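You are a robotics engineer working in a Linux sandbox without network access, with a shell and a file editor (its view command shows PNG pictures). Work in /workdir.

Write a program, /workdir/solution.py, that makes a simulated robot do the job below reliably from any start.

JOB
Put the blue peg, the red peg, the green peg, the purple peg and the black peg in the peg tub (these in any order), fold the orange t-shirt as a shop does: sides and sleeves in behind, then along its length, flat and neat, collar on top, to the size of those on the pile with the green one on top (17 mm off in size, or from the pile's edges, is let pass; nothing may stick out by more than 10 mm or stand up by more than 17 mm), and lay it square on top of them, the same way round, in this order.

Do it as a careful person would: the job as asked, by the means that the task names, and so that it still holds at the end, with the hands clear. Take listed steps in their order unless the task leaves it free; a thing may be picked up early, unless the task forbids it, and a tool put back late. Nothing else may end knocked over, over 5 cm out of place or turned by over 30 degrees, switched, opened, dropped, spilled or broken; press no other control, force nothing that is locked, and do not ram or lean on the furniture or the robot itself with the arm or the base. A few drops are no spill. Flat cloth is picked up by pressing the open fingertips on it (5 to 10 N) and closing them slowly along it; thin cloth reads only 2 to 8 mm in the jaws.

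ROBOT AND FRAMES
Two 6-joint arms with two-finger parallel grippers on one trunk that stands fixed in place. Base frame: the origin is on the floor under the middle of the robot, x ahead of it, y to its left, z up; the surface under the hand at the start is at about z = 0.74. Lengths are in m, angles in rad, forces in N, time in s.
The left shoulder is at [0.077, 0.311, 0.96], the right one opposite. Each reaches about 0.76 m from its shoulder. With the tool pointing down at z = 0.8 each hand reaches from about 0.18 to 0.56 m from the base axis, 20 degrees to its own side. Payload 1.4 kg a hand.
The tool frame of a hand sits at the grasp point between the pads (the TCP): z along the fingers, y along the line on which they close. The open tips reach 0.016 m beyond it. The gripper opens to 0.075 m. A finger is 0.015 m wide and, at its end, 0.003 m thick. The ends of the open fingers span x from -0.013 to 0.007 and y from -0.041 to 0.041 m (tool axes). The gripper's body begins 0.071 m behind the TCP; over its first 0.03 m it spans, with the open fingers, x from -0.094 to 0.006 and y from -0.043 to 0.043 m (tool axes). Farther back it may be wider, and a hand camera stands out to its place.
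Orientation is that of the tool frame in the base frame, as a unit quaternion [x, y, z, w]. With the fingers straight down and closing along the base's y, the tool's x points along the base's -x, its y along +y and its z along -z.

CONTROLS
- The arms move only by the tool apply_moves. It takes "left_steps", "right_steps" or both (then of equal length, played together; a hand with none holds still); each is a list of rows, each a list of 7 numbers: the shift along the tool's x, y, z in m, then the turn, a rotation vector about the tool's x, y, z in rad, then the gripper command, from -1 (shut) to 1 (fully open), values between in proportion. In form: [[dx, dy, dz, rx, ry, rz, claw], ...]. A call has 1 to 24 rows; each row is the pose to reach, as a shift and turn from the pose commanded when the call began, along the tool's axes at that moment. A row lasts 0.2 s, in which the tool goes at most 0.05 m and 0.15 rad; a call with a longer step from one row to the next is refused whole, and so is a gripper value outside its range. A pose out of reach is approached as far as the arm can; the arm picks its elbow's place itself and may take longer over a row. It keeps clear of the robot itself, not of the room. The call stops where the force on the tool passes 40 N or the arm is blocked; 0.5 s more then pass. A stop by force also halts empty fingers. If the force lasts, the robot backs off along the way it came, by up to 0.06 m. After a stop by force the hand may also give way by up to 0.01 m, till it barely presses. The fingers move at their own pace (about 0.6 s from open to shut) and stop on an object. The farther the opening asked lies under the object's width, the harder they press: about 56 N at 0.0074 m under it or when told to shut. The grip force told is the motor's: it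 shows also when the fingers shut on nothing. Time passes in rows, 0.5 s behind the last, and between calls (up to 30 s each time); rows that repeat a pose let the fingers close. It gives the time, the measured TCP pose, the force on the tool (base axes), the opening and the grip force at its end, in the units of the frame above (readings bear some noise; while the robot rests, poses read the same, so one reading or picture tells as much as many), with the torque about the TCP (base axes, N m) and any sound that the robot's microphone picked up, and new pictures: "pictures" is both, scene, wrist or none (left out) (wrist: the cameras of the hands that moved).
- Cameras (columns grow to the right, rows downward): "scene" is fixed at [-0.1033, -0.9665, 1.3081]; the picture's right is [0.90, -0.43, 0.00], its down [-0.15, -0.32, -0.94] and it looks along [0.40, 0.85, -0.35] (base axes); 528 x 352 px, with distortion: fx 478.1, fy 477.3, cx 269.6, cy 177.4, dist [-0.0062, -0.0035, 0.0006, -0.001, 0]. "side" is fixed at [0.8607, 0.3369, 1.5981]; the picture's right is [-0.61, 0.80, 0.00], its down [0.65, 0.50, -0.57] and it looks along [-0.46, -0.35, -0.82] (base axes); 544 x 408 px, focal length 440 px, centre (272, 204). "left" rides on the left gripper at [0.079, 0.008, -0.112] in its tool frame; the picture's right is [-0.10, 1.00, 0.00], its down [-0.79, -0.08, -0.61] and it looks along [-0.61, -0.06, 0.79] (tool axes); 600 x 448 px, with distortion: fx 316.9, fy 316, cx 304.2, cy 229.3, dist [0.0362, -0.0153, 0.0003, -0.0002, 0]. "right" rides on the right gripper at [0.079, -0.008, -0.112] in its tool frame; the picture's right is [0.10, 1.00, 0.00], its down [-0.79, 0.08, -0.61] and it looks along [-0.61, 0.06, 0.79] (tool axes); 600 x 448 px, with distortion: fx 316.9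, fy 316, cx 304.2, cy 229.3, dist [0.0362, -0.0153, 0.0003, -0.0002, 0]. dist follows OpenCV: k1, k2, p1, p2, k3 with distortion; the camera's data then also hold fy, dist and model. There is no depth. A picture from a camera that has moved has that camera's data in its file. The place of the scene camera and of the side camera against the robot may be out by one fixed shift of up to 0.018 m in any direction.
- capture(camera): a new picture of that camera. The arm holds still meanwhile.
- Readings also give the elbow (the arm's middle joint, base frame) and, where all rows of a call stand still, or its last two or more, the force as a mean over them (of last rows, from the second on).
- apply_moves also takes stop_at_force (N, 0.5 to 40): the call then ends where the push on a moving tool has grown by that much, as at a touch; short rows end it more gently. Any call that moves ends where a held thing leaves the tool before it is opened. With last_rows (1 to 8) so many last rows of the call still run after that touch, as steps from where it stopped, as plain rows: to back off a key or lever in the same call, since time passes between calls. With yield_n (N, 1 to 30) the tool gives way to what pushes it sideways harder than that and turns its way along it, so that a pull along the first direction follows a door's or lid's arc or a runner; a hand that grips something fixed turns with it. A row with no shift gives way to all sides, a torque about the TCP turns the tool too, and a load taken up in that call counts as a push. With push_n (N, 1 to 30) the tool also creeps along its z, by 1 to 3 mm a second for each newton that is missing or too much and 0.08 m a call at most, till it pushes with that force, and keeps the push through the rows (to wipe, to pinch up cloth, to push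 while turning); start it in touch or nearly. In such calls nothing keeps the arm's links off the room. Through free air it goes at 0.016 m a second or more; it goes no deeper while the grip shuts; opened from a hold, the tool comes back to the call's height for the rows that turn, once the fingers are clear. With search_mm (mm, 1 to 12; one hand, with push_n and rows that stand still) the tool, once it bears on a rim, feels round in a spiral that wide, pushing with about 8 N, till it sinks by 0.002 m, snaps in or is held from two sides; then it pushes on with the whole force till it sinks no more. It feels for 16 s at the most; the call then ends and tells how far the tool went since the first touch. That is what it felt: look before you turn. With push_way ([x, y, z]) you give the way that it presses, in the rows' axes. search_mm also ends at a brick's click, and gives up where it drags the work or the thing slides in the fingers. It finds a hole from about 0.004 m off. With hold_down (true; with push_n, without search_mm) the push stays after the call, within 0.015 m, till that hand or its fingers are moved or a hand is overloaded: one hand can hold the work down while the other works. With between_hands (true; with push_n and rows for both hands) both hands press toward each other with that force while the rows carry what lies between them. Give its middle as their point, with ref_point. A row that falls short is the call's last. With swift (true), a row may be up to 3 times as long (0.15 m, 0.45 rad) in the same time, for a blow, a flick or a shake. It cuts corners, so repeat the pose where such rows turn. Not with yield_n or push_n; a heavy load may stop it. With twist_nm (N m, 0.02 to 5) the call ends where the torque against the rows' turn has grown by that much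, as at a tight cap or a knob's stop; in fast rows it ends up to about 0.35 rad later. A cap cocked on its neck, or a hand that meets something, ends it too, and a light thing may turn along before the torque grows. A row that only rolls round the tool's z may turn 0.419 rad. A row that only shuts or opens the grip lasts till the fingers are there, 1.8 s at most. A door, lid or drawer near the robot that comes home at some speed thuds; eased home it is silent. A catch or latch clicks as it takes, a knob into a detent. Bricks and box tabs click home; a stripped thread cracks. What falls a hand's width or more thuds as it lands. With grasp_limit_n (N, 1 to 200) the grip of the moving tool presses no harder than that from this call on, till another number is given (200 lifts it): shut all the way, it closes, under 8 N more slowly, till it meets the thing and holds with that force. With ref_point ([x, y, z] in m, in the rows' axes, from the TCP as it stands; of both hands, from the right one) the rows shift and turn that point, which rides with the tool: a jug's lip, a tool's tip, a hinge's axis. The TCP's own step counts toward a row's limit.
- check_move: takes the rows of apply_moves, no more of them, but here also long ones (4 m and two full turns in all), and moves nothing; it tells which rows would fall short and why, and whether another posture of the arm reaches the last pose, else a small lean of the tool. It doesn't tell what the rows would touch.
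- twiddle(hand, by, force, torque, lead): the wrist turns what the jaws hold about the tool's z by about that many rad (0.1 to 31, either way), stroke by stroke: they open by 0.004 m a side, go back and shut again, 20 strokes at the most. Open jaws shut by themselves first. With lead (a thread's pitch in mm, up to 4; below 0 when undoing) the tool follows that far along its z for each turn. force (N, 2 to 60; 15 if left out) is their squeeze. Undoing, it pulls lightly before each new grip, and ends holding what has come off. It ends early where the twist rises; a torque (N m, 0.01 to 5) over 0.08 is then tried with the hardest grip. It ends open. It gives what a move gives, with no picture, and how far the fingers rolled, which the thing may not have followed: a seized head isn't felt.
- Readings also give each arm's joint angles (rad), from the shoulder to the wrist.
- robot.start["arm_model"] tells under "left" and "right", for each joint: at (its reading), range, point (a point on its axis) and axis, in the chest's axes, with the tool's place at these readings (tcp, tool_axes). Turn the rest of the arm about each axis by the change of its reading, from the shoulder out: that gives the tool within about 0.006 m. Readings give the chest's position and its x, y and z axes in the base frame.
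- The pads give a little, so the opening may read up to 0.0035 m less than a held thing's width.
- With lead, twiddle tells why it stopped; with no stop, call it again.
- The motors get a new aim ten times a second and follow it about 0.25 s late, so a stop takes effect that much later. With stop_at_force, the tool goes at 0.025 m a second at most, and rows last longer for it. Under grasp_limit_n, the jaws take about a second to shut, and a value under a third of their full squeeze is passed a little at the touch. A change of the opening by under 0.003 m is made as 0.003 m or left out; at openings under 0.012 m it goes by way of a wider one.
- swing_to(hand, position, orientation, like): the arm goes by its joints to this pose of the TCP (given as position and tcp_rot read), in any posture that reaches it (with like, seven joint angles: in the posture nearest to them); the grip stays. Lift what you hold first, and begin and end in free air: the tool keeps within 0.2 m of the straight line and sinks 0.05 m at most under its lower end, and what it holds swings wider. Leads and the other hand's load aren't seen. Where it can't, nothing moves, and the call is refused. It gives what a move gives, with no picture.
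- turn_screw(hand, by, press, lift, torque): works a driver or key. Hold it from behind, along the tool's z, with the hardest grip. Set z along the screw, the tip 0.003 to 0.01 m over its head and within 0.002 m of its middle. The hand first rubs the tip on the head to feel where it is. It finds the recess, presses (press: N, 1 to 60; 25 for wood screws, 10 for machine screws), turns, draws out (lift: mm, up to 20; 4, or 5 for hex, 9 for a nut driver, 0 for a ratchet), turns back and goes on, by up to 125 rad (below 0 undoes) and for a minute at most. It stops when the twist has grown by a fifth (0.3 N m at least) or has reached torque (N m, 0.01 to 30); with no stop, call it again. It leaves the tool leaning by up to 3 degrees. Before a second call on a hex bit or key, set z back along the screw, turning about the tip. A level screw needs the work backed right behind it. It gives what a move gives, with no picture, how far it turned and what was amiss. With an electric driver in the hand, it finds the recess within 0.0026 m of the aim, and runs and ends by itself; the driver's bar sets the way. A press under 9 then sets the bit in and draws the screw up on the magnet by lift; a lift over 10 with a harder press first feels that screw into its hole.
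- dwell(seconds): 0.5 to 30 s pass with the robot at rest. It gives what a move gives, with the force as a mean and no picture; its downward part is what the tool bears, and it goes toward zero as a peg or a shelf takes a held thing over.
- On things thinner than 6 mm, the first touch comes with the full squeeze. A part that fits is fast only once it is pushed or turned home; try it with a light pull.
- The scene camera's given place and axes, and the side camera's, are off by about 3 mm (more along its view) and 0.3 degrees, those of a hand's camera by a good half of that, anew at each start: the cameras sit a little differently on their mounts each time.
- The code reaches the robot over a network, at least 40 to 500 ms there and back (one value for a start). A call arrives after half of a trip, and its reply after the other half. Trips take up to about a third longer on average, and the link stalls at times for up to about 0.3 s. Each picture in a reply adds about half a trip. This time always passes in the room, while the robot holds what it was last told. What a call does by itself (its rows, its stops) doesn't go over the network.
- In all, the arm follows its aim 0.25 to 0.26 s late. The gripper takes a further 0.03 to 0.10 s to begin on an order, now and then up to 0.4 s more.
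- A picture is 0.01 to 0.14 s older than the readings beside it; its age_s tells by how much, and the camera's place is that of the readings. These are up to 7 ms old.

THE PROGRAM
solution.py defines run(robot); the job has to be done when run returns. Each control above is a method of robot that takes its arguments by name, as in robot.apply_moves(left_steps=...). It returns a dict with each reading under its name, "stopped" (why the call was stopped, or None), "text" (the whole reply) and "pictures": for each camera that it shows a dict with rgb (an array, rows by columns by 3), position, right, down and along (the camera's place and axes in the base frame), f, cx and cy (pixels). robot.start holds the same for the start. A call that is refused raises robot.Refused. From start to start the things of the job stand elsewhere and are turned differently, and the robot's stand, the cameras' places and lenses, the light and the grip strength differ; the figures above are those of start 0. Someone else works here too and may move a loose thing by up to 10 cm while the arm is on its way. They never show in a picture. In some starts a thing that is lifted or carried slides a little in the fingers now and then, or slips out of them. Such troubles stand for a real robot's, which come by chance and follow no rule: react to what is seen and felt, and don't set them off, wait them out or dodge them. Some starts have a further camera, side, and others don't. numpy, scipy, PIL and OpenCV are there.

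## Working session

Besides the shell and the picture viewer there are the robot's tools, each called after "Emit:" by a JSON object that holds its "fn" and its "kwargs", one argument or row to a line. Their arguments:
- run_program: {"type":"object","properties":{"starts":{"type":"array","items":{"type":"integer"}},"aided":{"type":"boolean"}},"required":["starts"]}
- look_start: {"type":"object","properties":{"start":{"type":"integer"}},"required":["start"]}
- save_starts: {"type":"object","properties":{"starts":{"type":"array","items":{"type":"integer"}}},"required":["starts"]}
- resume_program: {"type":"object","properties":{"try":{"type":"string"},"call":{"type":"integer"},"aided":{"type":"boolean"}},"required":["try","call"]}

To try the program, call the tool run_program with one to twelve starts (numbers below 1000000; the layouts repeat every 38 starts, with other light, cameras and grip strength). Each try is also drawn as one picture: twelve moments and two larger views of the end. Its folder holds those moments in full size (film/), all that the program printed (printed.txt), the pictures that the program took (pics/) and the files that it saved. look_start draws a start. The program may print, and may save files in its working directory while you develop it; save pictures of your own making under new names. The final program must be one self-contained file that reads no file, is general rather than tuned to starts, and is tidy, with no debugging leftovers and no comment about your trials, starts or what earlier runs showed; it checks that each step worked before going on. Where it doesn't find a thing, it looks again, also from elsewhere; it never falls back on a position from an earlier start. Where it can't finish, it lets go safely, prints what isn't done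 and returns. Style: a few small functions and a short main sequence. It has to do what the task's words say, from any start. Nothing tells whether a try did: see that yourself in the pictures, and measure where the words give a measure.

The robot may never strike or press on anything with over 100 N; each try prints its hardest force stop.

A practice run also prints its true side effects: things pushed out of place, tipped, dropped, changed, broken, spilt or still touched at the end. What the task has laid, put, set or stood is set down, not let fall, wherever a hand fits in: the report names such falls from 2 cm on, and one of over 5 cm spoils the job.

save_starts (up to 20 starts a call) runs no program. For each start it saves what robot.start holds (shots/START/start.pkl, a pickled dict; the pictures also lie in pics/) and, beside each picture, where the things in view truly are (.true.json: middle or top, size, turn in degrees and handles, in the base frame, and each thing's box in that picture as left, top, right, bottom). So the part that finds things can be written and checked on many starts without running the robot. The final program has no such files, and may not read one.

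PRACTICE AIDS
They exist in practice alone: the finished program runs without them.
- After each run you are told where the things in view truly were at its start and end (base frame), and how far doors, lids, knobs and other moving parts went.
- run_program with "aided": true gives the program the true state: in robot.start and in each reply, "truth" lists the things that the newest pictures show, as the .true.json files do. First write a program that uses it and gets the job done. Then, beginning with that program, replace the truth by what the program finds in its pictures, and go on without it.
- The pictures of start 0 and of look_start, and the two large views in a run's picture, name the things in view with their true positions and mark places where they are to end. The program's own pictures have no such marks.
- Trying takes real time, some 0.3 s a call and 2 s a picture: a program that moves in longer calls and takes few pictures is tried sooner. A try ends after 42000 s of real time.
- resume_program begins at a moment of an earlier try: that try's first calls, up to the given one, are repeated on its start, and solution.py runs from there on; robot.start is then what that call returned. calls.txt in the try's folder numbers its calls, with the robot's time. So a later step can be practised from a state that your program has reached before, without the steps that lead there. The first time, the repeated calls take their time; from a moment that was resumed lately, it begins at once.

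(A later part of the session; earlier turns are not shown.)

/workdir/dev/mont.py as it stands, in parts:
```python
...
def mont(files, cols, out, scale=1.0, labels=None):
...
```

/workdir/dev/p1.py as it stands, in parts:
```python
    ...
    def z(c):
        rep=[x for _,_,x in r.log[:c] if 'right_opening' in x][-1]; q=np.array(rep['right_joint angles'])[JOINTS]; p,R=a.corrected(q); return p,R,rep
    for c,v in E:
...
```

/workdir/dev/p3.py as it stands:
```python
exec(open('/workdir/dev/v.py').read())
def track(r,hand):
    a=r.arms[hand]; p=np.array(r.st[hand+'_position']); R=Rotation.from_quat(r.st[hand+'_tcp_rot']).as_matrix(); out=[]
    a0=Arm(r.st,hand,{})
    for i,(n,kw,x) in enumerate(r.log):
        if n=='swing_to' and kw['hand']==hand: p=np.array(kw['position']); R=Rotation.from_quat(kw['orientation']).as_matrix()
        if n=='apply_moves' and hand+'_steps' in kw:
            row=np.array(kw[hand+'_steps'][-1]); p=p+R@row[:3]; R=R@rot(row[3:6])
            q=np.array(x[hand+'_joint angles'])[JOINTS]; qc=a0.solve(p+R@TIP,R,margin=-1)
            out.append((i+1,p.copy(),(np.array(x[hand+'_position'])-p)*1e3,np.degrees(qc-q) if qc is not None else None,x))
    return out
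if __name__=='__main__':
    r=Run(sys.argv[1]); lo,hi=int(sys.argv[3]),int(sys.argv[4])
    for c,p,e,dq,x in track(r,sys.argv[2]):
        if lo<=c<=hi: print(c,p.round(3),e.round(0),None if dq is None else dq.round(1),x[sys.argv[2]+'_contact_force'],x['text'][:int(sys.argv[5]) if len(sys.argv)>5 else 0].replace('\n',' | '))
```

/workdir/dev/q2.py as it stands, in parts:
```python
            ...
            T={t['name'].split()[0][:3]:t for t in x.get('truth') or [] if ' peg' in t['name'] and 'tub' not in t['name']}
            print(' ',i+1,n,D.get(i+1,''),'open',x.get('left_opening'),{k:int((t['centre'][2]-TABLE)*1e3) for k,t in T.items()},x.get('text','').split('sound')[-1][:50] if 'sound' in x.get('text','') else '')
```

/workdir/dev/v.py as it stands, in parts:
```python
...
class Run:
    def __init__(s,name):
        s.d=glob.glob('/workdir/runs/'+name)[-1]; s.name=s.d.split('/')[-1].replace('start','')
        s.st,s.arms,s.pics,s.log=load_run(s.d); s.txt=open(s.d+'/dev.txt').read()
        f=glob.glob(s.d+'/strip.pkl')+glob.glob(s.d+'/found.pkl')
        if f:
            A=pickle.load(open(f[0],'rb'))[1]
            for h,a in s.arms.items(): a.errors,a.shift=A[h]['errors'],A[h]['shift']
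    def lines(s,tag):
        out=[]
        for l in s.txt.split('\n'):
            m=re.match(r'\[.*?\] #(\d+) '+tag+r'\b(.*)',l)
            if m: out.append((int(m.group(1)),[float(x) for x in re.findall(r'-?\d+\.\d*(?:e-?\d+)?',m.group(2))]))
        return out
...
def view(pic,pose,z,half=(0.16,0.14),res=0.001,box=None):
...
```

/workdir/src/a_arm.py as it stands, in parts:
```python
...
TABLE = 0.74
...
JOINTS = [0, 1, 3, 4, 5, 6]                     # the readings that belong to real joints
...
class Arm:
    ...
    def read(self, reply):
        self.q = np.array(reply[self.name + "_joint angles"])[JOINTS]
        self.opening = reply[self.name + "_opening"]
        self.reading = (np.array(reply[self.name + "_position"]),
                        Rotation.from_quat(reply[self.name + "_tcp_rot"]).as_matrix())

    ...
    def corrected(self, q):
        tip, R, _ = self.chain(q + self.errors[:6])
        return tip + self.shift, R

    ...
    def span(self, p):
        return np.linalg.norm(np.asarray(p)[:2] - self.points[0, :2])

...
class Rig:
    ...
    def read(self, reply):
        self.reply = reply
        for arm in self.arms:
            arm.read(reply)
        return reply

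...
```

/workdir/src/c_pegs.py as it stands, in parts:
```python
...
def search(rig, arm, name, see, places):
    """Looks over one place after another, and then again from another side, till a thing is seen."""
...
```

View /workdir/dev/a.png

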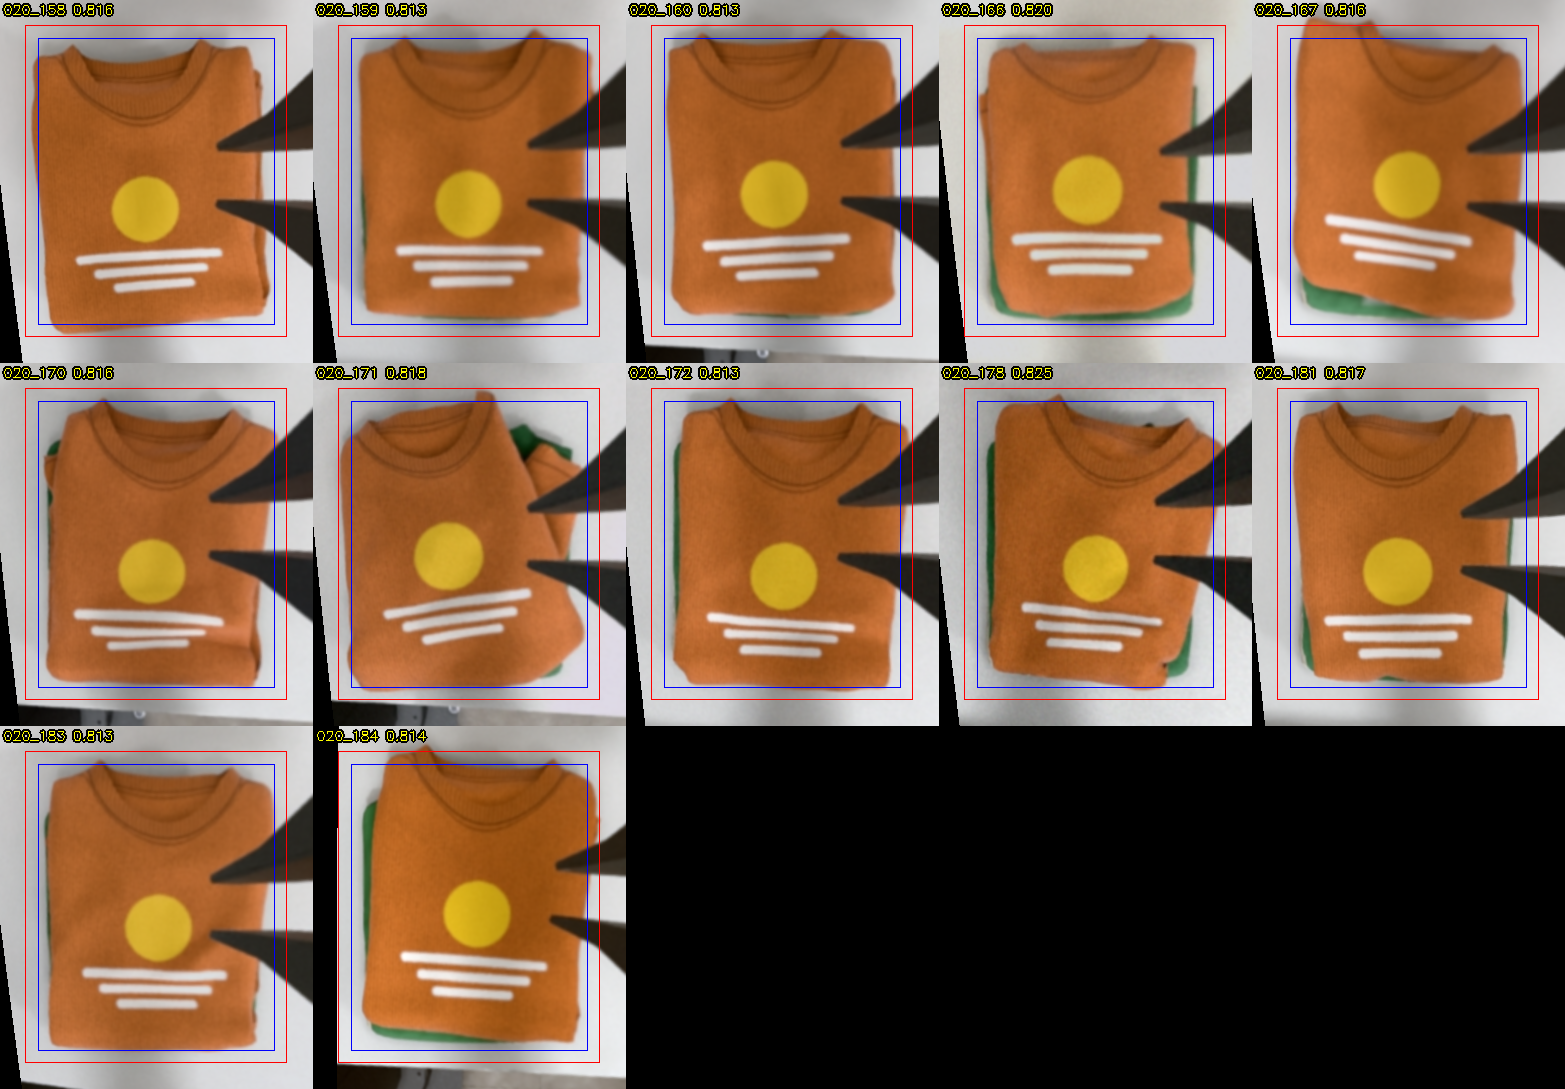

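```bash
cd /workdir; grep -n "LINES =" old/*/c_cloth.py; for b in 019 020; do for d in runs/${b}_*; do echo ${d#runs/} $(grep -m1 " packet " $d/dev.txt | sed 's/.*\] \(\[[^]]*\]\) fit.*/\1/') $(grep "LAID" $d/dev.txt | sed 's/.*LAID//'); done; done; sed -n '/ pile /,/ strip /p' runs/020_start171/dev.txt | cut -c14-150 | head -40; ls runs/020_start171 | grep jpg | head -30 | tr '\n' ' '
```

```text
old/019/c_cloth.py:203:ALONG, LINES = (0.02, 0.34), (0.082, 0.088)     # the side folds: distances from the hem, and from the middle line
019_start116 [0.2189 0.1783] [0.0084 0.0001] -0.9699 [0.2334 0.1955]
019_start117 [0.2299 0.2007] [-0.0199 0.0113] 5.2493 [0.2272 0.2119]
019_start118 [0.2246 0.1897] [ 0.0059 -0.0051] 2.1793 [0.2224 0.1897]
019_start119
019_start123 [0.2168 0.1837] [-0.0041 -0.0021] 1.6194 [0.2287 0.2098]
019_start126 [0.2267 0.1851] [-0.0051 0.0065] 3.3448 [0.2353 0.1928]
019_start127 [0.218 0.18 ] [0.0071 0.0033] -0.514 [0.2224 0.2 ]
019_start130 [0.2174 0.178 ] [-0.0053 0.0055] -4.3749 [0.2268 0.1802]
019_start136 [0.2257 0.1813] [-0.0016 -0.0033] -3.3533 [0.2381 0.1824]
019_start137 [0.2183 0.1738] [-0.0122 0.0045] -1.4736 [0.2261 0.1803]
019_start142 [0.2196 0.1828] [-0.0067 -0.0075] -0.3489 [0.2273 0.2021]
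019_start144 [0.2527 0.1723]
020_start158 [0.2207 0.1861] [-0.0018 0.0029] 5.2006 [0.2288 0.1876]
020_start159 [0.2168 0.181 ] [ 0.004 -0.0064] 1.2963 [0.2287 0.1873]
020_start160 [0.2179 0.1788] [0.006 0.0006] 0.9318 [0.2281 0.1845]
020_start166 [0.2191 0.1684] [0.003 0.0047] 1.8617 [0.2206 0.1755]
020_start167 [0.2252 0.1795] [0.0102 0.0019] -2.1086 [0.2374 0.1823]
020_start170 [0.2219 0.1755] [0.0003 0.0022] -1.8208 [0.2264 0.1808]
020_start171 [0.2362 0.1909] [0.0026 0.008 ] 3.318 [0.2377 0.1907]
020_start172 [0.2208 0.1798] [-0.0005 -0.0049] -2.1023 [0.2313 0.181 ]
020_start178 [0.2214 0.1771] [ 0.0015 -0.0027] -1.8269 [0.2332 0.1732]
020_start181 [0.2171 0.1716] [0.0007 0.0033] -0.3209 [0.2241 0.1799]
020_start183 [0.2247 0.1732] [ 0.0006 -0.0027] -0.217 [0.2309 0.1835]
020_start184 [0.223 0.1747] [-0.0786 -0.0006] -3.8034 [0.4043 0.1843]
#129 pile [ 0.5912 -0.7503  0.2557] TRUE [0.573, -0.738] -77.0
#133 shirt [ 0.327  -0.2692  0.0356] [0.0056 0.003  0.0031] top 0.748
#136 slide [0. 0. 0.] edge 0.246 room 0.0394 0.0394 far 0.0175 0.0175
#138 corner -1 [0.    0.166] line 0.084 off [-0.0027 -0.0057]
#143 touch err [-1.2  0.8  1.3] tilt 4 Fz 10.0 open 0.0342 grip 0.1
#144 shut err [-0.9 -4.2  2.7] tilt 3 Fz 5.6 open 0.0033 grip 8.0
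#145 laid err [-4.9  0.3  0.8] tilt 14 Fz 3.2 open 0.003 grip 6.4
#148 RETRY a corner of the shirt is not where it should be
#152 shirt [ 0.3205 -0.2811  0.0684] [-0.0065 -0.0119  0.0328] top 0.768
#154 corner -1 [0.3444 0.2615] line 0.085 off [ 0.0259 -0.0068]
#159 touch err [-6.   3.7  8.4] tilt 24 Fz 11.4 open 0.0339 grip 0.0
#160 shut err [-4.7 -3.9 10.3] tilt 25 Fz 6.3 open 0.0021 grip 55.0
#161 laid err [ 4.9  4.1 13.1] tilt 26 Fz 2.4 open 0.0018 grip 55.1
STOPPED 162 stopped in row 6 (right hand): the force on the tool passed its limit at 40 N (the reading
#168 shirt [ 0.2971 -0.2908  0.12  ] [-0.0234 -0.0096  0.0516] top 0.769
#168 slide [0. 0. 0.] edge 0.246 room 0.0417 0.0417 far -0.0275 -0.0275
#168 right edge off [0.0012 0.0068]
#170 corner 1 [0.3444 0.2615] line 0.0806 off [ 0.0117 -0.0057]
#176 touch err [ 0.3 -0.6  5.2] tilt 31 Fz 2.8 open 0.0342 grip 0.2
#177 shut err [ 3.1 11.6 14.3] tilt 32 Fz 8.0 open 0.0012 grip 55.0
#178 RETRY the shirt could not be pinched
STOPPED 179 stopped in row 1 (right hand): the force on the tool passed its limit at 40 N (the reading
#184 shirt [ 0.2948 -0.2907  0.1387] [-0.0024  0.0001  0.0188] top 0.769
#186 corner 1 [0.3444 0.2615] line 0.0806 off [-0.0154 -0.0033]
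#189 touch err [-3.2  0.6 10.1] tilt 30 Fz 14.1 open 0.0342 grip 0.0
#190 shut err [-2.6 11.2 12.5] tilt 31 Fz 7.9 open 0.0021 grip 55.1
#191 laid err [-4.  -1.1  1.5] tilt 24 Fz 2.1 open 0.0021 grip 55.2
#196 shirt [ 0.2931 -0.2937  0.1606] [-0.0017 -0.003   0.0219] top 0.766
#198 corner 1 [0.    0.166] line 0.0832 off [ 0.0083 -0.0089]
#201 touch err [0.9 0.5 3. ] tilt 4 Fz 12.3 open 0.0336 grip 0.1
#202 shut err [1.6 4.3 5. ] tilt 3 Fz 7.8 open 0.0045 grip 14.0
#203 laid err [-1.7 -3.6 -1.2] tilt 14 Fz 4.2 open 0.0042 grip 13.1
#208 shirt [ 0.279  -0.3213  0.2528] [-0.0141 -0.0275  0.0922] top 0.771
saved strip call 208
#269 pile [ 0.6112 -0.771   0.2638] TRUE [0.573, -0.738] -77.0
#276 touch err [ 1.8  0.3 10.8] tilt 43 Fz -0.1 open 0.075 grip 0.2
#279 dragged [-0.0036  0.006   0.017 ] err [  9.1 -11.2   0.8] tilt 3 Fz 7.9 open 0.075 grip 0.1
#286 pile [ 0.3861 -0.2191  0.0621] TRUE [0.386, -0.22] -89.0
#288 probe left [ 0.0089 -0.0123]
#291 probe right [-0.0001  0.0068]
s01_shirt.jpg s02_shirt.jpg s03_shirt.jpg s04_shirt.jpg s05_shirt.jpg s06_shirt.jpg s07_shirt.jpg s08_shirt.jpg s09_shirt.jpg s10_shirt.jpg s11_shirt.jpg s12_shirt.jpg s13_shirt.jpg s14_shirt.jpg s15_touch.jpg s16_touch.jpg s17_shut.jpg s18_shut.jpg s19_carried.jpg s20_carried.jpg s21_carried.jpg s22_carried.jpg s23_carried.jpg s24_carried.jpg s25_base.jpg s26_carried.jpg s27_carried.jpg s28_packet.jpg s29_packet.jpg s30_packet.jpg 
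```

```bash
cd /workdir; cat > dev/q3.py <<'E'
exec(open('/workdir/dev/v.py').read())
r=Run(sys.argv[1]); lo,hi=int(sys.argv[2]),int(sys.argv[3]); F=[];L=[]
pose=np.array([float(x) for x in sys.argv[4].split(',')]) if len(sys.argv)>4 else np.array([0.53,-0.28,0])
for p in r.pics:
    if lo<=p.call<=hi:
        F.append(view(p,pose,0.744,half=(0.3,0.33),res=0.002)); L.append('%d'%p.call)
mont(F,5,'/workdir/dev/a.png',1,L)
E
python dev/q3.py 020_start171 130 220; python dev/p3.py 020_start171 right 153 180
```

```text
153 [ 0.591 -0.51   0.798] [-3. -2. 15.] [-0.1  1.9 -0.2 -1.5 -0.9  0.8] [-3.7, 1.5, 1.5] 
155 [ 0.632 -0.499  0.769] [-7. -6. 12.] [ 0.4  2.3 -1.6 -1.3 -1.2  0.8] [-8.5, 2.3, 1.5] 
156 [ 0.631 -0.496  0.761] [ 1. -9. 14.] [ 0.5  1.9 -0.9  0.3 -1.   0.7] [-7.8, 3.1, 1.7] 
157 [ 0.628 -0.494  0.782] [  3. -10. -11.] [ 0.5 -2.8  3.2  0.2 -1.   0.5] [9.3, -4.2, 0.1] 
158 [ 0.623 -0.492  0.785] [  0.  -8. -14.] [ 0.5 -3.2  3.6 -0.8 -0.8  0.5] [9.1, -4.5, 0.1] 
159 [ 0.604 -0.486  0.721] [ 15. -13.  44.] [ 0.5  2.9  3.4 -2.2 -0.4  0.7] [3.2, -3.0, 11.4] 
160 [ 0.611 -0.479  0.746] [  9. -13.  23.] [1.1 1.5 1.4 0.1 0.8 0.7] [2.5, -2.8, 6.3] 
161 [ 0.637 -0.182  0.768] [-0. -3. 14.] [ 0.4  2.6 -2.2 -0.   0.7  0.8] [-7.1, -2.0, 2.4] 
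162 [ 0.625 -0.154  0.806] [-20. -14. -25.] [ 0.4  2.1 -9.3  2.1 -0.7  0.8] [-10.0, -2.5, 5.4] 
165 [ 0.495 -0.195  1.   ] [  4.  -1. -14.] [-0.4 -2.   0.7  0.5 -1.6  1.2] [7.5, 0.2, 1.3] 
167 [ 0.501 -0.331  1.009] [ -5.   1. -15.] [ 0.4 -2.   0.6 -1.7  1.7 -2.3] [7.2, 1.3, 2.2] 
169 [0.565 0.03  0.834] [ -7. -11. -20.] [ 0.1 -2.6  1.6 -3.  -1.   0.9] [7.5, 6.2, -0.3] 
171 [0.598 0.009 0.771] [-7. -2.  8.] [-0.4  1.8 -1.4 -1.7 -0.8 -0.7] [-8.0, -4.7, 0.7] 
172 [0.6   0.009 0.768] [-1.  3. 15.] [-0.5  1.6 -0.1 -1.2 -0.8 -0.6] [-0.8, -0.6, 0.7] 
173 [ 0.587 -0.001  0.757] [ 9. 12. 20.] [-0.6  1.   1.3  1.1 -0.7 -0.6] [4.5, 4.6, 5.4] 
174 [ 0.587 -0.002  0.771] [ 7. 11.  5.] [-0.6 -0.1  0.3  2.5 -0.7 -0.6] [6.9, 6.5, 2.9] 
175 [ 0.567 -0.012  0.705] [26. 22. 66.] [-0.7  5.4  1.8  1.1 -1.3 -0.6] [-3.6, -0.8, 12.8] 
177 [ 0.579 -0.016  0.739] [18. 20. 36.] [-1.1  1.6  2.8  1.5 -1.6 -1. ] [4.8, 5.6, 8.0] 
178 [0.585 0.022 0.791] [15.  8. 29.] [ 0.3  3.2 -1.9  4.   0.5  0.5] [-15.5, -11.6, 5.5] 
179 [ 0.481 -0.189  0.998] [ 118.  216. -177.] [-33.3 -38.8  31.8  39.1 -41.3  53.1] [-0.4, -0.2, 2.4] 
```

View /workdir/dev/a.png

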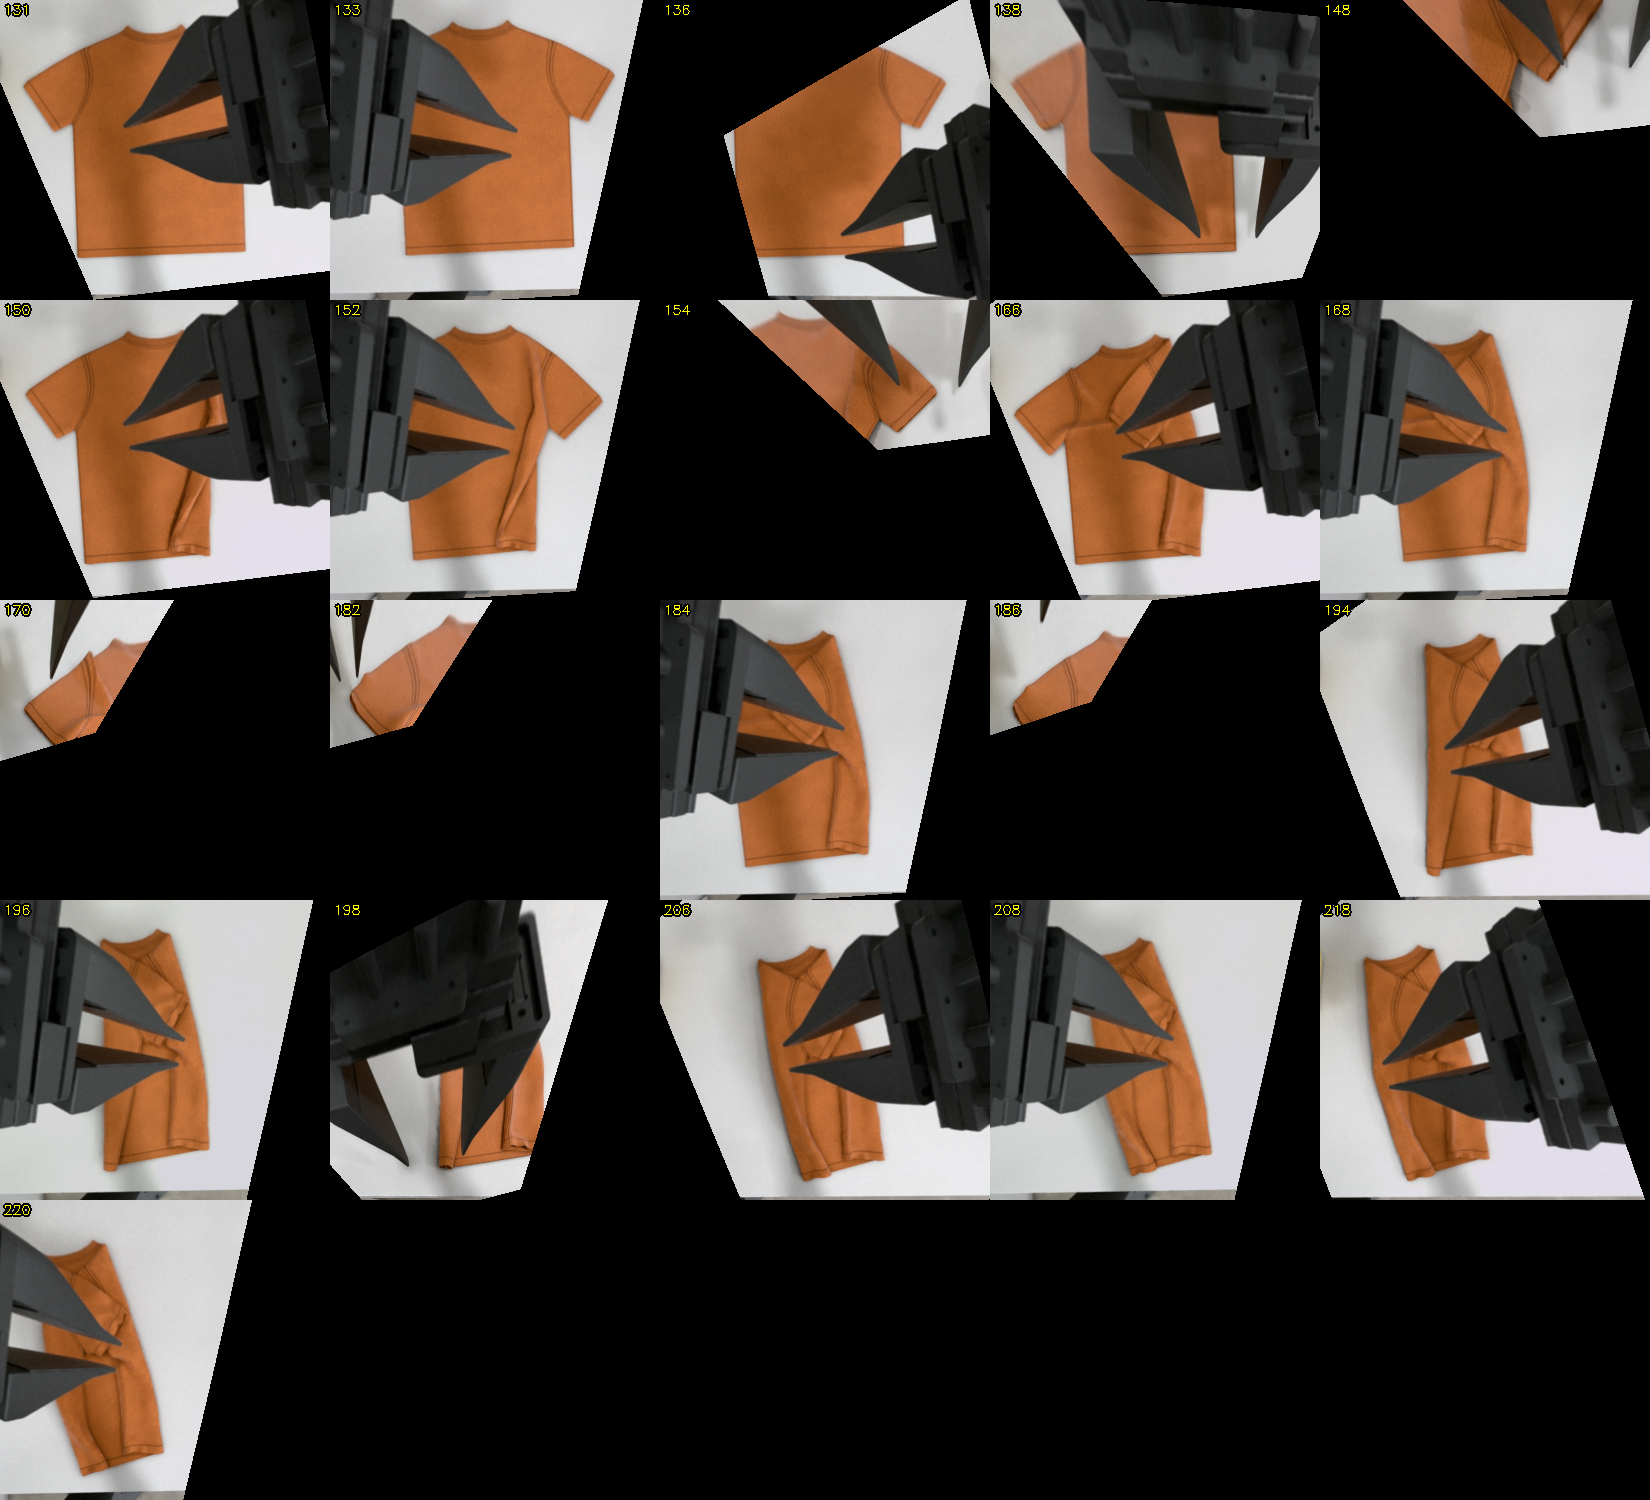

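```bash
cd /workdir; cat > dev/q4.py <<'E'
exec(open('/workdir/dev/v.py').read())
rows=[]
for d in sorted(sum((glob.glob('/workdir/runs/'+g) for g in sys.argv[1:]),[])):
    r=Run(d.split('/')[-1]); a=r.arms['right']; L=r.txt.split('\n')
    def st(c):
        x=[x for _,_,x in r.log[:c] if 'left_opening' in x][-1]; q=np.array(x['right_joint angles'])[JOINTS]; return a.span(a.corrected(q)[0]),np.degrees(q[2]),(a.corrected(q)[0][2]-TABLE)*1e3
    for c,v in r.lines('corner'):
        if v[0]<0.1: continue
        nx=min([k for k,_ in r.lines('corner')+r.lines('shirt') if k>c]+[9999])
        t=[(k,w) for k,w in r.lines('shut') if c<k<nx]; l=[(k,w) for k,w in r.lines('laid') if c<k<nx]
        sh=[w for k,w in r.lines('shirt') if k>c][:1]
        ev=[x[14:28] for x in L for m in [re.search(r'(STOPPED|SHORT) (\d+)',x)] if m and c<int(m.group(2))<=nx]
        if t: rows.append((st(t[0][0])[0],'%s pinch span %.3f elbow %3.0f z %3.0f open %.4f'%(r.name,*st(t[0][0]),t[0][1][-2])+(' | lay span %.3f elbow %3.0f z %3.0f Fz %.0f'%(*st(l[0][0]),l[0][1][3]) if l else ' | -')+' | moved %s %s'%(np.round(np.array(sh[0][3:6])*1e3) if sh else '',ev)))
for _,s in sorted(rows): print(s)
E
python dev/q4.py '019*' '020*'; grep -h " slide " runs/020*/dev.txt | cut -c19-110
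```

```text
020_166 pinch span 0.482 elbow  39 z   8 open 0.0029 | lay span 0.557 elbow  34 z  27 Fz 2 | moved [ -7.   6. -23.] []
019_119 pinch span 0.483 elbow  46 z   1 open 0.0029 | lay span 0.563 elbow  42 z  10 Fz 1 | moved [-14.  -2. -11.] []
019_117 pinch span 0.486 elbow  43 z   1 open 0.0030 | lay span 0.585 elbow  46 z  10 Fz 2 | moved [ -3.  16. -66.] []
020_184 pinch span 0.490 elbow  55 z   2 open 0.0021 | lay span 0.554 elbow  35 z  10 Fz 0 | moved [-6. -9. 20.] []
020_159 pinch span 0.491 elbow  55 z   2 open 0.0030 | lay span 0.552 elbow  45 z  10 Fz 1 | moved [-5. -1. -2.] []
019_126 pinch span 0.492 elbow  43 z   0 open 0.0022 | lay span 0.549 elbow  37 z  10 Fz 0 | moved [ -9.   5. -30.] []
020_160 pinch span 0.499 elbow  54 z   2 open 0.0027 | lay span 0.565 elbow  36 z  23 Fz 1 | moved [-2. -4. -3.] []
019_127 pinch span 0.500 elbow  46 z   1 open 0.0029 | lay span 0.522 elbow  38 z  13 Fz 0 | moved [ -9.   0. -11.] []
020_172 pinch span 0.501 elbow  43 z   4 open 0.0023 | lay span 0.556 elbow  31 z  10 Fz 1 | moved [-10.  -0.  -9.] []
019_136 pinch span 0.502 elbow  41 z  -0 open 0.0032 | lay span 0.547 elbow  45 z  11 Fz 1 | moved [-5. -8. -6.] []
020_181 pinch span 0.502 elbow  51 z  -5 open 0.0020 | lay span 0.580 elbow  32 z   9 Fz 0 | moved [-11.  -0. -22.] []
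019_116 pinch span 0.504 elbow  49 z   2 open 0.0023 | lay span 0.584 elbow  45 z  10 Fz 1 | moved [ -5.   3. -19.] []
020_178 pinch span 0.516 elbow  48 z  -1 open 0.0022 | lay span 0.533 elbow  40 z  24 Fz -0 | moved [-15.  16. -69.] []
020_167 pinch span 0.517 elbow  40 z   3 open 0.0022 | lay span 0.565 elbow  42 z  21 Fz 1 | moved [ -9.   7. -44.] []
019_127 pinch span 0.519 elbow  49 z   2 open 0.0035 | lay span 0.506 elbow  39 z  15 Fz 1 | moved [-14.  -6.  34.] []
019_142 pinch span 0.519 elbow  45 z   5 open 0.0027 | lay span 0.556 elbow  35 z  24 Fz 1 | moved [-16. -11.  52.] []
020_158 pinch span 0.523 elbow  44 z   2 open 0.0031 | lay span 0.539 elbow  51 z   8 Fz 2 | moved [-12.  18. -66.] []
020_178 pinch span 0.525 elbow  43 z  -3 open 0.0027 | lay span 0.520 elbow  43 z  13 Fz 1 | moved [-12.  -6.  36.] []
019_118 pinch span 0.528 elbow  49 z   3 open 0.0025 | lay span 0.565 elbow  47 z  16 Fz 1 | moved [-11. -13.  17.] []
020_158 pinch span 0.529 elbow  43 z   4 open 0.0026 | lay span 0.527 elbow  42 z  31 Fz -0 | moved [-16. -18.  67.] []
019_130 pinch span 0.536 elbow  52 z  -3 open 0.0016 | lay span 0.574 elbow  40 z  14 Fz 1 | moved [-12.  10. -44.] []
020_183 pinch span 0.537 elbow  47 z   6 open 0.0020 | lay span 0.542 elbow  50 z  35 Fz 0 | moved [-15.  -4.  19.] []
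020_183 pinch span 0.544 elbow  47 z   5 open 0.0027 | lay span 0.550 elbow  49 z  12 Fz 1 | moved [-13.   6. -33.] []
019_118 pinch span 0.550 elbow  49 z   3 open 0.0020 | lay span 0.542 elbow  38 z  23 Fz 0 | moved [ -7. -22.  78.] []
020_170 pinch span 0.552 elbow  54 z   3 open 0.0018 | lay span 0.552 elbow  46 z  34 Fz 0 | moved [-9.  2. -8.] []
019_136 pinch span 0.557 elbow  49 z   2 open 0.0029 | lay span 0.532 elbow  41 z  18 Fz 1 | moved [-11.  -7.  28.] []
019_130 pinch span 0.559 elbow  53 z  -2 open 0.0020 | lay span 0.562 elbow  43 z  29 Fz 0 | moved [-11. -13.  52.] []
019_116 pinch span 0.562 elbow  44 z   6 open 0.0039 | lay span 0.531 elbow  46 z  18 Fz 1 | moved [-12. -15.  55.] []
019_137 pinch span 0.564 elbow  52 z   4 open 0.0026 | lay span 0.553 elbow  54 z  16 Fz 1 | moved [-0. -1.  5.] []
019_123 pinch span 0.564 elbow  55 z   6 open 0.0035 | lay span 0.575 elbow  40 z  14 Fz 2 | moved [ -8.  10. -47.] []
020_170 pinch span 0.568 elbow  48 z   5 open 0.0027 | lay span 0.578 elbow  44 z  29 Fz 0 | moved [-15.  11. -52.] []
019_144 pinch span 0.570 elbow  39 z   6 open 0.0021 | lay span 0.581 elbow  43 z   9 Fz 4 | moved [ 3.  0. 52.] []
020_172 pinch span 0.570 elbow  49 z   8 open 0.0032 | lay span 0.523 elbow  45 z  15 Fz 2 | moved [-11. -10.  45.] []
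020_159 pinch span 0.571 elbow  43 z   4 open 0.0034 | lay span 0.518 elbow  39 z  15 Fz -1 | moved [-7. -9. 31.] []
020_184 pinch span 0.571 elbow  51 z   4 open 0.0027 | lay span 0.526 elbow  51 z  25 Fz 0 | moved [-14. -10.  45.] []
019_126 pinch span 0.573 elbow  43 z   2 open 0.0017 | lay span 0.519 elbow  45 z  16 Fz 1 | moved [-11. -10.  44.] []
019_142 pinch span 0.574 elbow  44 z   7 open 0.0020 | lay span 0.548 elbow  51 z   7 Fz 1 | moved [-8.  5. -5.] []
019_123 pinch span 0.577 elbow  45 z   7 open 0.0027 | lay span 0.581 elbow  54 z  10 Fz 2 | moved [-9.  1. 16.] []
019_137 pinch span 0.580 elbow  51 z   6 open 0.0009 | - | moved [-10.   5. -11.] []
020_160 pinch span 0.582 elbow  54 z   6 open 0.0025 | lay span 0.537 elbow  49 z  33 Fz -0 | moved [-10. -14.  62.] []
019_117 pinch span 0.585 elbow  45 z   6 open 0.0026 | lay span 0.539 elbow  52 z  20 Fz 0 | moved [-14. -12.  53.] []
019_144 pinch span 0.587 elbow  43 z  10 open 0.0018 | lay span 0.604 elbow  50 z  38 Fz 1 | moved [-10.   5.   2.] []
019_137 pinch span 0.588 elbow  42 z   4 open 0.0020 | lay span 0.575 elbow  52 z   8 Fz 2 | moved [-19.   2. -22.] []
019_119 pinch span 0.593 elbow  43 z   6 open 0.0020 | lay span 0.536 elbow  38 z  26 Fz 1 | moved [-15. -18.  70.] []
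020_181 pinch span 0.594 elbow  50 z  -4 open 0.0017 | lay span 0.544 elbow  47 z  15 Fz 1 | moved [-14.   4.   0.] []
020_166 pinch span 0.608 elbow  48 z  15 open 0.0032 | lay span 0.532 elbow  32 z  16 Fz 1 | moved [-12.  -1.  16.] []
020_171 pinch span 0.608 elbow  44 z  12 open 0.0021 | lay span 0.603 elbow  33 z  25 Fz 2 | moved [-23. -10.  52.] ['TOPPED 162 sto']
020_171 pinch span 0.628 elbow  43 z  16 open 0.0012 | - | moved [-2.  0. 19.] ['TOPPED 179 sto']
020_171 pinch span 0.628 elbow  40 z  14 open 0.0021 | lay span 0.571 elbow  49 z  21 Fz 2 | moved [-2. -3. 22.] []
020_167 pinch span 0.636 elbow  45 z   6 open 0.0018 | lay span 0.532 elbow  49 z  27 Fz 0 | moved [ 0.  1. 22.] []
slide [0.09 0.   0.  ] edge 0.1656 room 0.034 0.058 far -0.1051 -0.0257
slide [0. 0. 0.] edge 0.1656 room 0.0567 0.0567 far -0.0361 -0.0361
slide [0.02 0.08 0.  ] edge 0.1656 room 0.1974 0.1186 far 0.0567 -0.0055
slide [0. 0. 0.] edge 0.2389 room 0.0169 0.0169 far 0.0063 0.0063
slide [0. 0. 0.] edge 0.2389 room 0.0288 0.0288 far 0.0016 0.0016
slide [0.01 0.   0.  ] edge 0.2389 room 0.1741 0.1738 far -0.0092 -0.0092
slide [ 0.   -0.04  0.  ] edge 0.2464 room 0.0255 0.0631 far 0.0239 0.0006
slide [0. 0. 0.] edge 0.2464 room 0.0548 0.0548 far 0.0011 0.0011
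slide [0.02 0.01 0.  ] edge 0.2464 room 0.2139 0.2052 far 0.0044 -0.0029
slide [0. 0. 0.] edge 0.2316 room 0.0293 0.0293 far -0.0041 -0.0041
slide [ 0.02 -0.02  0.  ] edge 0.2316 room 0.0467 0.0691 far -0.0061 -0.001
slide [0. 0. 0.] edge 0.2316 room 0.1776 0.1776 far -0.0095 -0.0095
slide [ 0.09 -0.14  0.  ] edge 0.1672 room 0.0 0.0765 far 0.0109 0.0009
slide [0. 0. 0.] edge 0.1672 room 0.1515 0.1515 far -0.0101 -0.0101
slide [0.   0.04 0.  ] edge 0.1672 room 0.1587 0.1986 far 0.0289 -0.0019
slide [0. 0. 0.] edge 0.2435 room 0.0507 0.0507 far -0.0213 -0.0213
slide [0. 0. 0.] edge 0.2435 room 0.0527 0.0527 far -0.0263 -0.0263
slide [0.   0.08 0.  ] edge 0.2435 room 0.216 0.136 far 0.0587 -0.0022
slide [0. 0. 0.] edge 0.246 room 0.0394 0.0394 far 0.0175 0.0175
slide [0. 0. 0.] edge 0.246 room 0.0417 0.0417 far -0.0275 -0.0275
slide [0.   0.13 0.  ] edge 0.246 room 0.1825 0.0529 far 0.0987 -0.0019
slide [0. 0. 0.] edge 0.2351 room 0.0446 0.0446 far -0.0014 -0.0014
slide [0. 0. 0.] edge 0.2351 room 0.0456 0.0456 far -0.0096 -0.0096
slide [0.02 0.01 0.  ] edge 0.2351 room 0.2128 0.2021 far 0.0018 -0.0057
slide [0.05 0.   0.  ] edge 0.1922 room 0.048 0.0459 far -0.0968 -0.0523
slide [0.02 0.   0.  ] edge 0.1922 room 0.0542 0.0624 far -0.0632 -0.0449
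slide [0.02 0.09 0.  ] edge 0.1922 room 0.2143 0.1237 far 0.0674 -0.0031
slide [0. 0. 0.] edge 0.2425 room 0.0527 0.0527 far 0.0144 0.0144
slide [0. 0. 0.] edge 0.2425 room 0.0608 0.0608 far 0.0056 0.0056
slide [0. 0. 0.] edge 0.2425 room 0.1875 0.1875 far -0.0011 -0.0011
slide [0. 0. 0.] edge 0.2409 room 0.0351 0.0351 far -0.033 -0.033
slide [0. 0. 0.] edge 0.2409 room 0.0455 0.0455 far -0.0398 -0.0398
slide [0.01 0.09 0.  ] edge 0.2409 room 0.2031 0.1129 far 0.0688 -0.0004
slide [ 0.   -0.06  0.  ] edge 0.2383 room 0.0402 0.0408 far 0.0413 0.0046
slide [ 0.01 -0.01  0.  ] edge 0.2383 room 0.0884 0.0959 far -0.0033 -0.0011
slide [0.02 0.   0.  ] edge 0.2383 room 0.1958 0.1946 far -0.0094 -0.0094
```

```bash
cd /workdir; cat > dev/q5.py <<'E'
exec(open('/workdir/dev/v.py').read())
F=[];L=[]
for name in sys.argv[2:]:
    r=Run(name); fs=sorted(glob.glob(r.d+'/s*_carried.jpg'))[-int(sys.argv[1]):]
    for f in fs: F.append(cv2.imread(f)); L.append(r.name+f.split('/')[-1][:3])
mont(F,int(sys.argv[1])//2 if int(sys.argv[1])>4 else 4,'/workdir/dev/a.png',0.68,L)
E
python dev/q5.py 8 020_start184 020_start160; sed -n '/probe/,/LAID/p' runs/020_start184/dev.txt | cut -c14-140
```

```text
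#262 probe left [-0.0001 -0.0127]
#265 probe right [0.0036 0.0052]
saved near call 265
#268 packet [ 0.3302 -0.0186  3.1333] [0.2202 0.1819] fit [0.2101 0.1762] 0.0014 TRUE [0.337, -0.019]  top 0.776
#270 grip right [-0.1095  0.0688] offset [0.0016 0.0087 0.    ]
#272 grip left [-0.1061 -0.0676] offset [-0.0112 -0.0052  0.    ]
#277 touch err [2.5 0.5 2.4] tilt 25 Fz 7.3 open 0.042 grip 0.0
#278 touch err [-3.8  1.4  1.9] tilt 25 Fz 11.0 open 0.042 grip 0.8
#280 shut err [13.3  3.2  5.1] tilt 26 Fz 4.6 open 0.0067 grip 23.8
#281 shut err [8.9 0.2 4. ] tilt 26 Fz 7.8 open 0.0065 grip 20.1
#282 deeper [-0.0025  0.0038]
#283 carried True err [13.   5.8  0.5] tilt 30 Fz 1.3 open 0.0065 grip 22.9
#284 carried True err [ 8.  -3.2 -2.6] tilt 30 Fz 0.2 open 0.0063 grip 18.2
#286 carried True err [1.4 2.1 0.4] tilt 31 Fz -2.6 open 0.0065 grip 22.8
#287 carried True err [ 0.2 -2.6 -5.2] tilt 31 Fz -1.4 open 0.0063 grip 18.2
#288 far 0.04
#289 carried True err [0.2 3.7 0.9] tilt 32 Fz 1.4 open 0.0065 grip 22.4
#290 carried True err [-0.6 -1.9 -5.9] tilt 53 Fz -2.3 open 0.0061 grip 17.8
#292 carried True err [-0.   2.7 -0.1] tilt 32 Fz -0.4 open 0.0065 grip 22.8
#293 carried True err [ -4.9   0.3 -15. ] tilt 31 Fz -0.6 open 0.0061 grip 17.8
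#295 carried True err [8.1 3.2 2.8] tilt 29 Fz 2.8 open 0.0065 grip 22.9
#296 carried True err [ 5.2  1.1 -4.5] tilt 33 Fz 0.4 open 0.0063 grip 17.8
#300 down err [-0.9 -0.9  0.4] tilt 33 Fz -1.6 open 0.0061 grip 17.1
#300 down err [ 0.  -0.7 -0.6] tilt 28 Fz -0.7 open 0.0065 grip 22.8
#305 packet [ 0.3056 -0.2402 -0.0117] [0.4029 0.186 ] fit [0.3774 0.1684] 0.0075 TRUE [0.391, -0.248]  top 0.814
#307 packet [ 0.3955 -0.2481 -0.0631] [0.2236 0.1795] fit [0.2101 0.1709] 0.0034 TRUE [0.391, -0.248]  top 0.814
#309 packet [ 0.3088 -0.2406 -0.0315] [0.4043 0.1843] fit [0.375  0.1699] 0.0061 TRUE [0.391, -0.248]  top 0.814
#309 LAID [-0.0786 -0.0006] -3.8034 [0.4043 0.1843]
```

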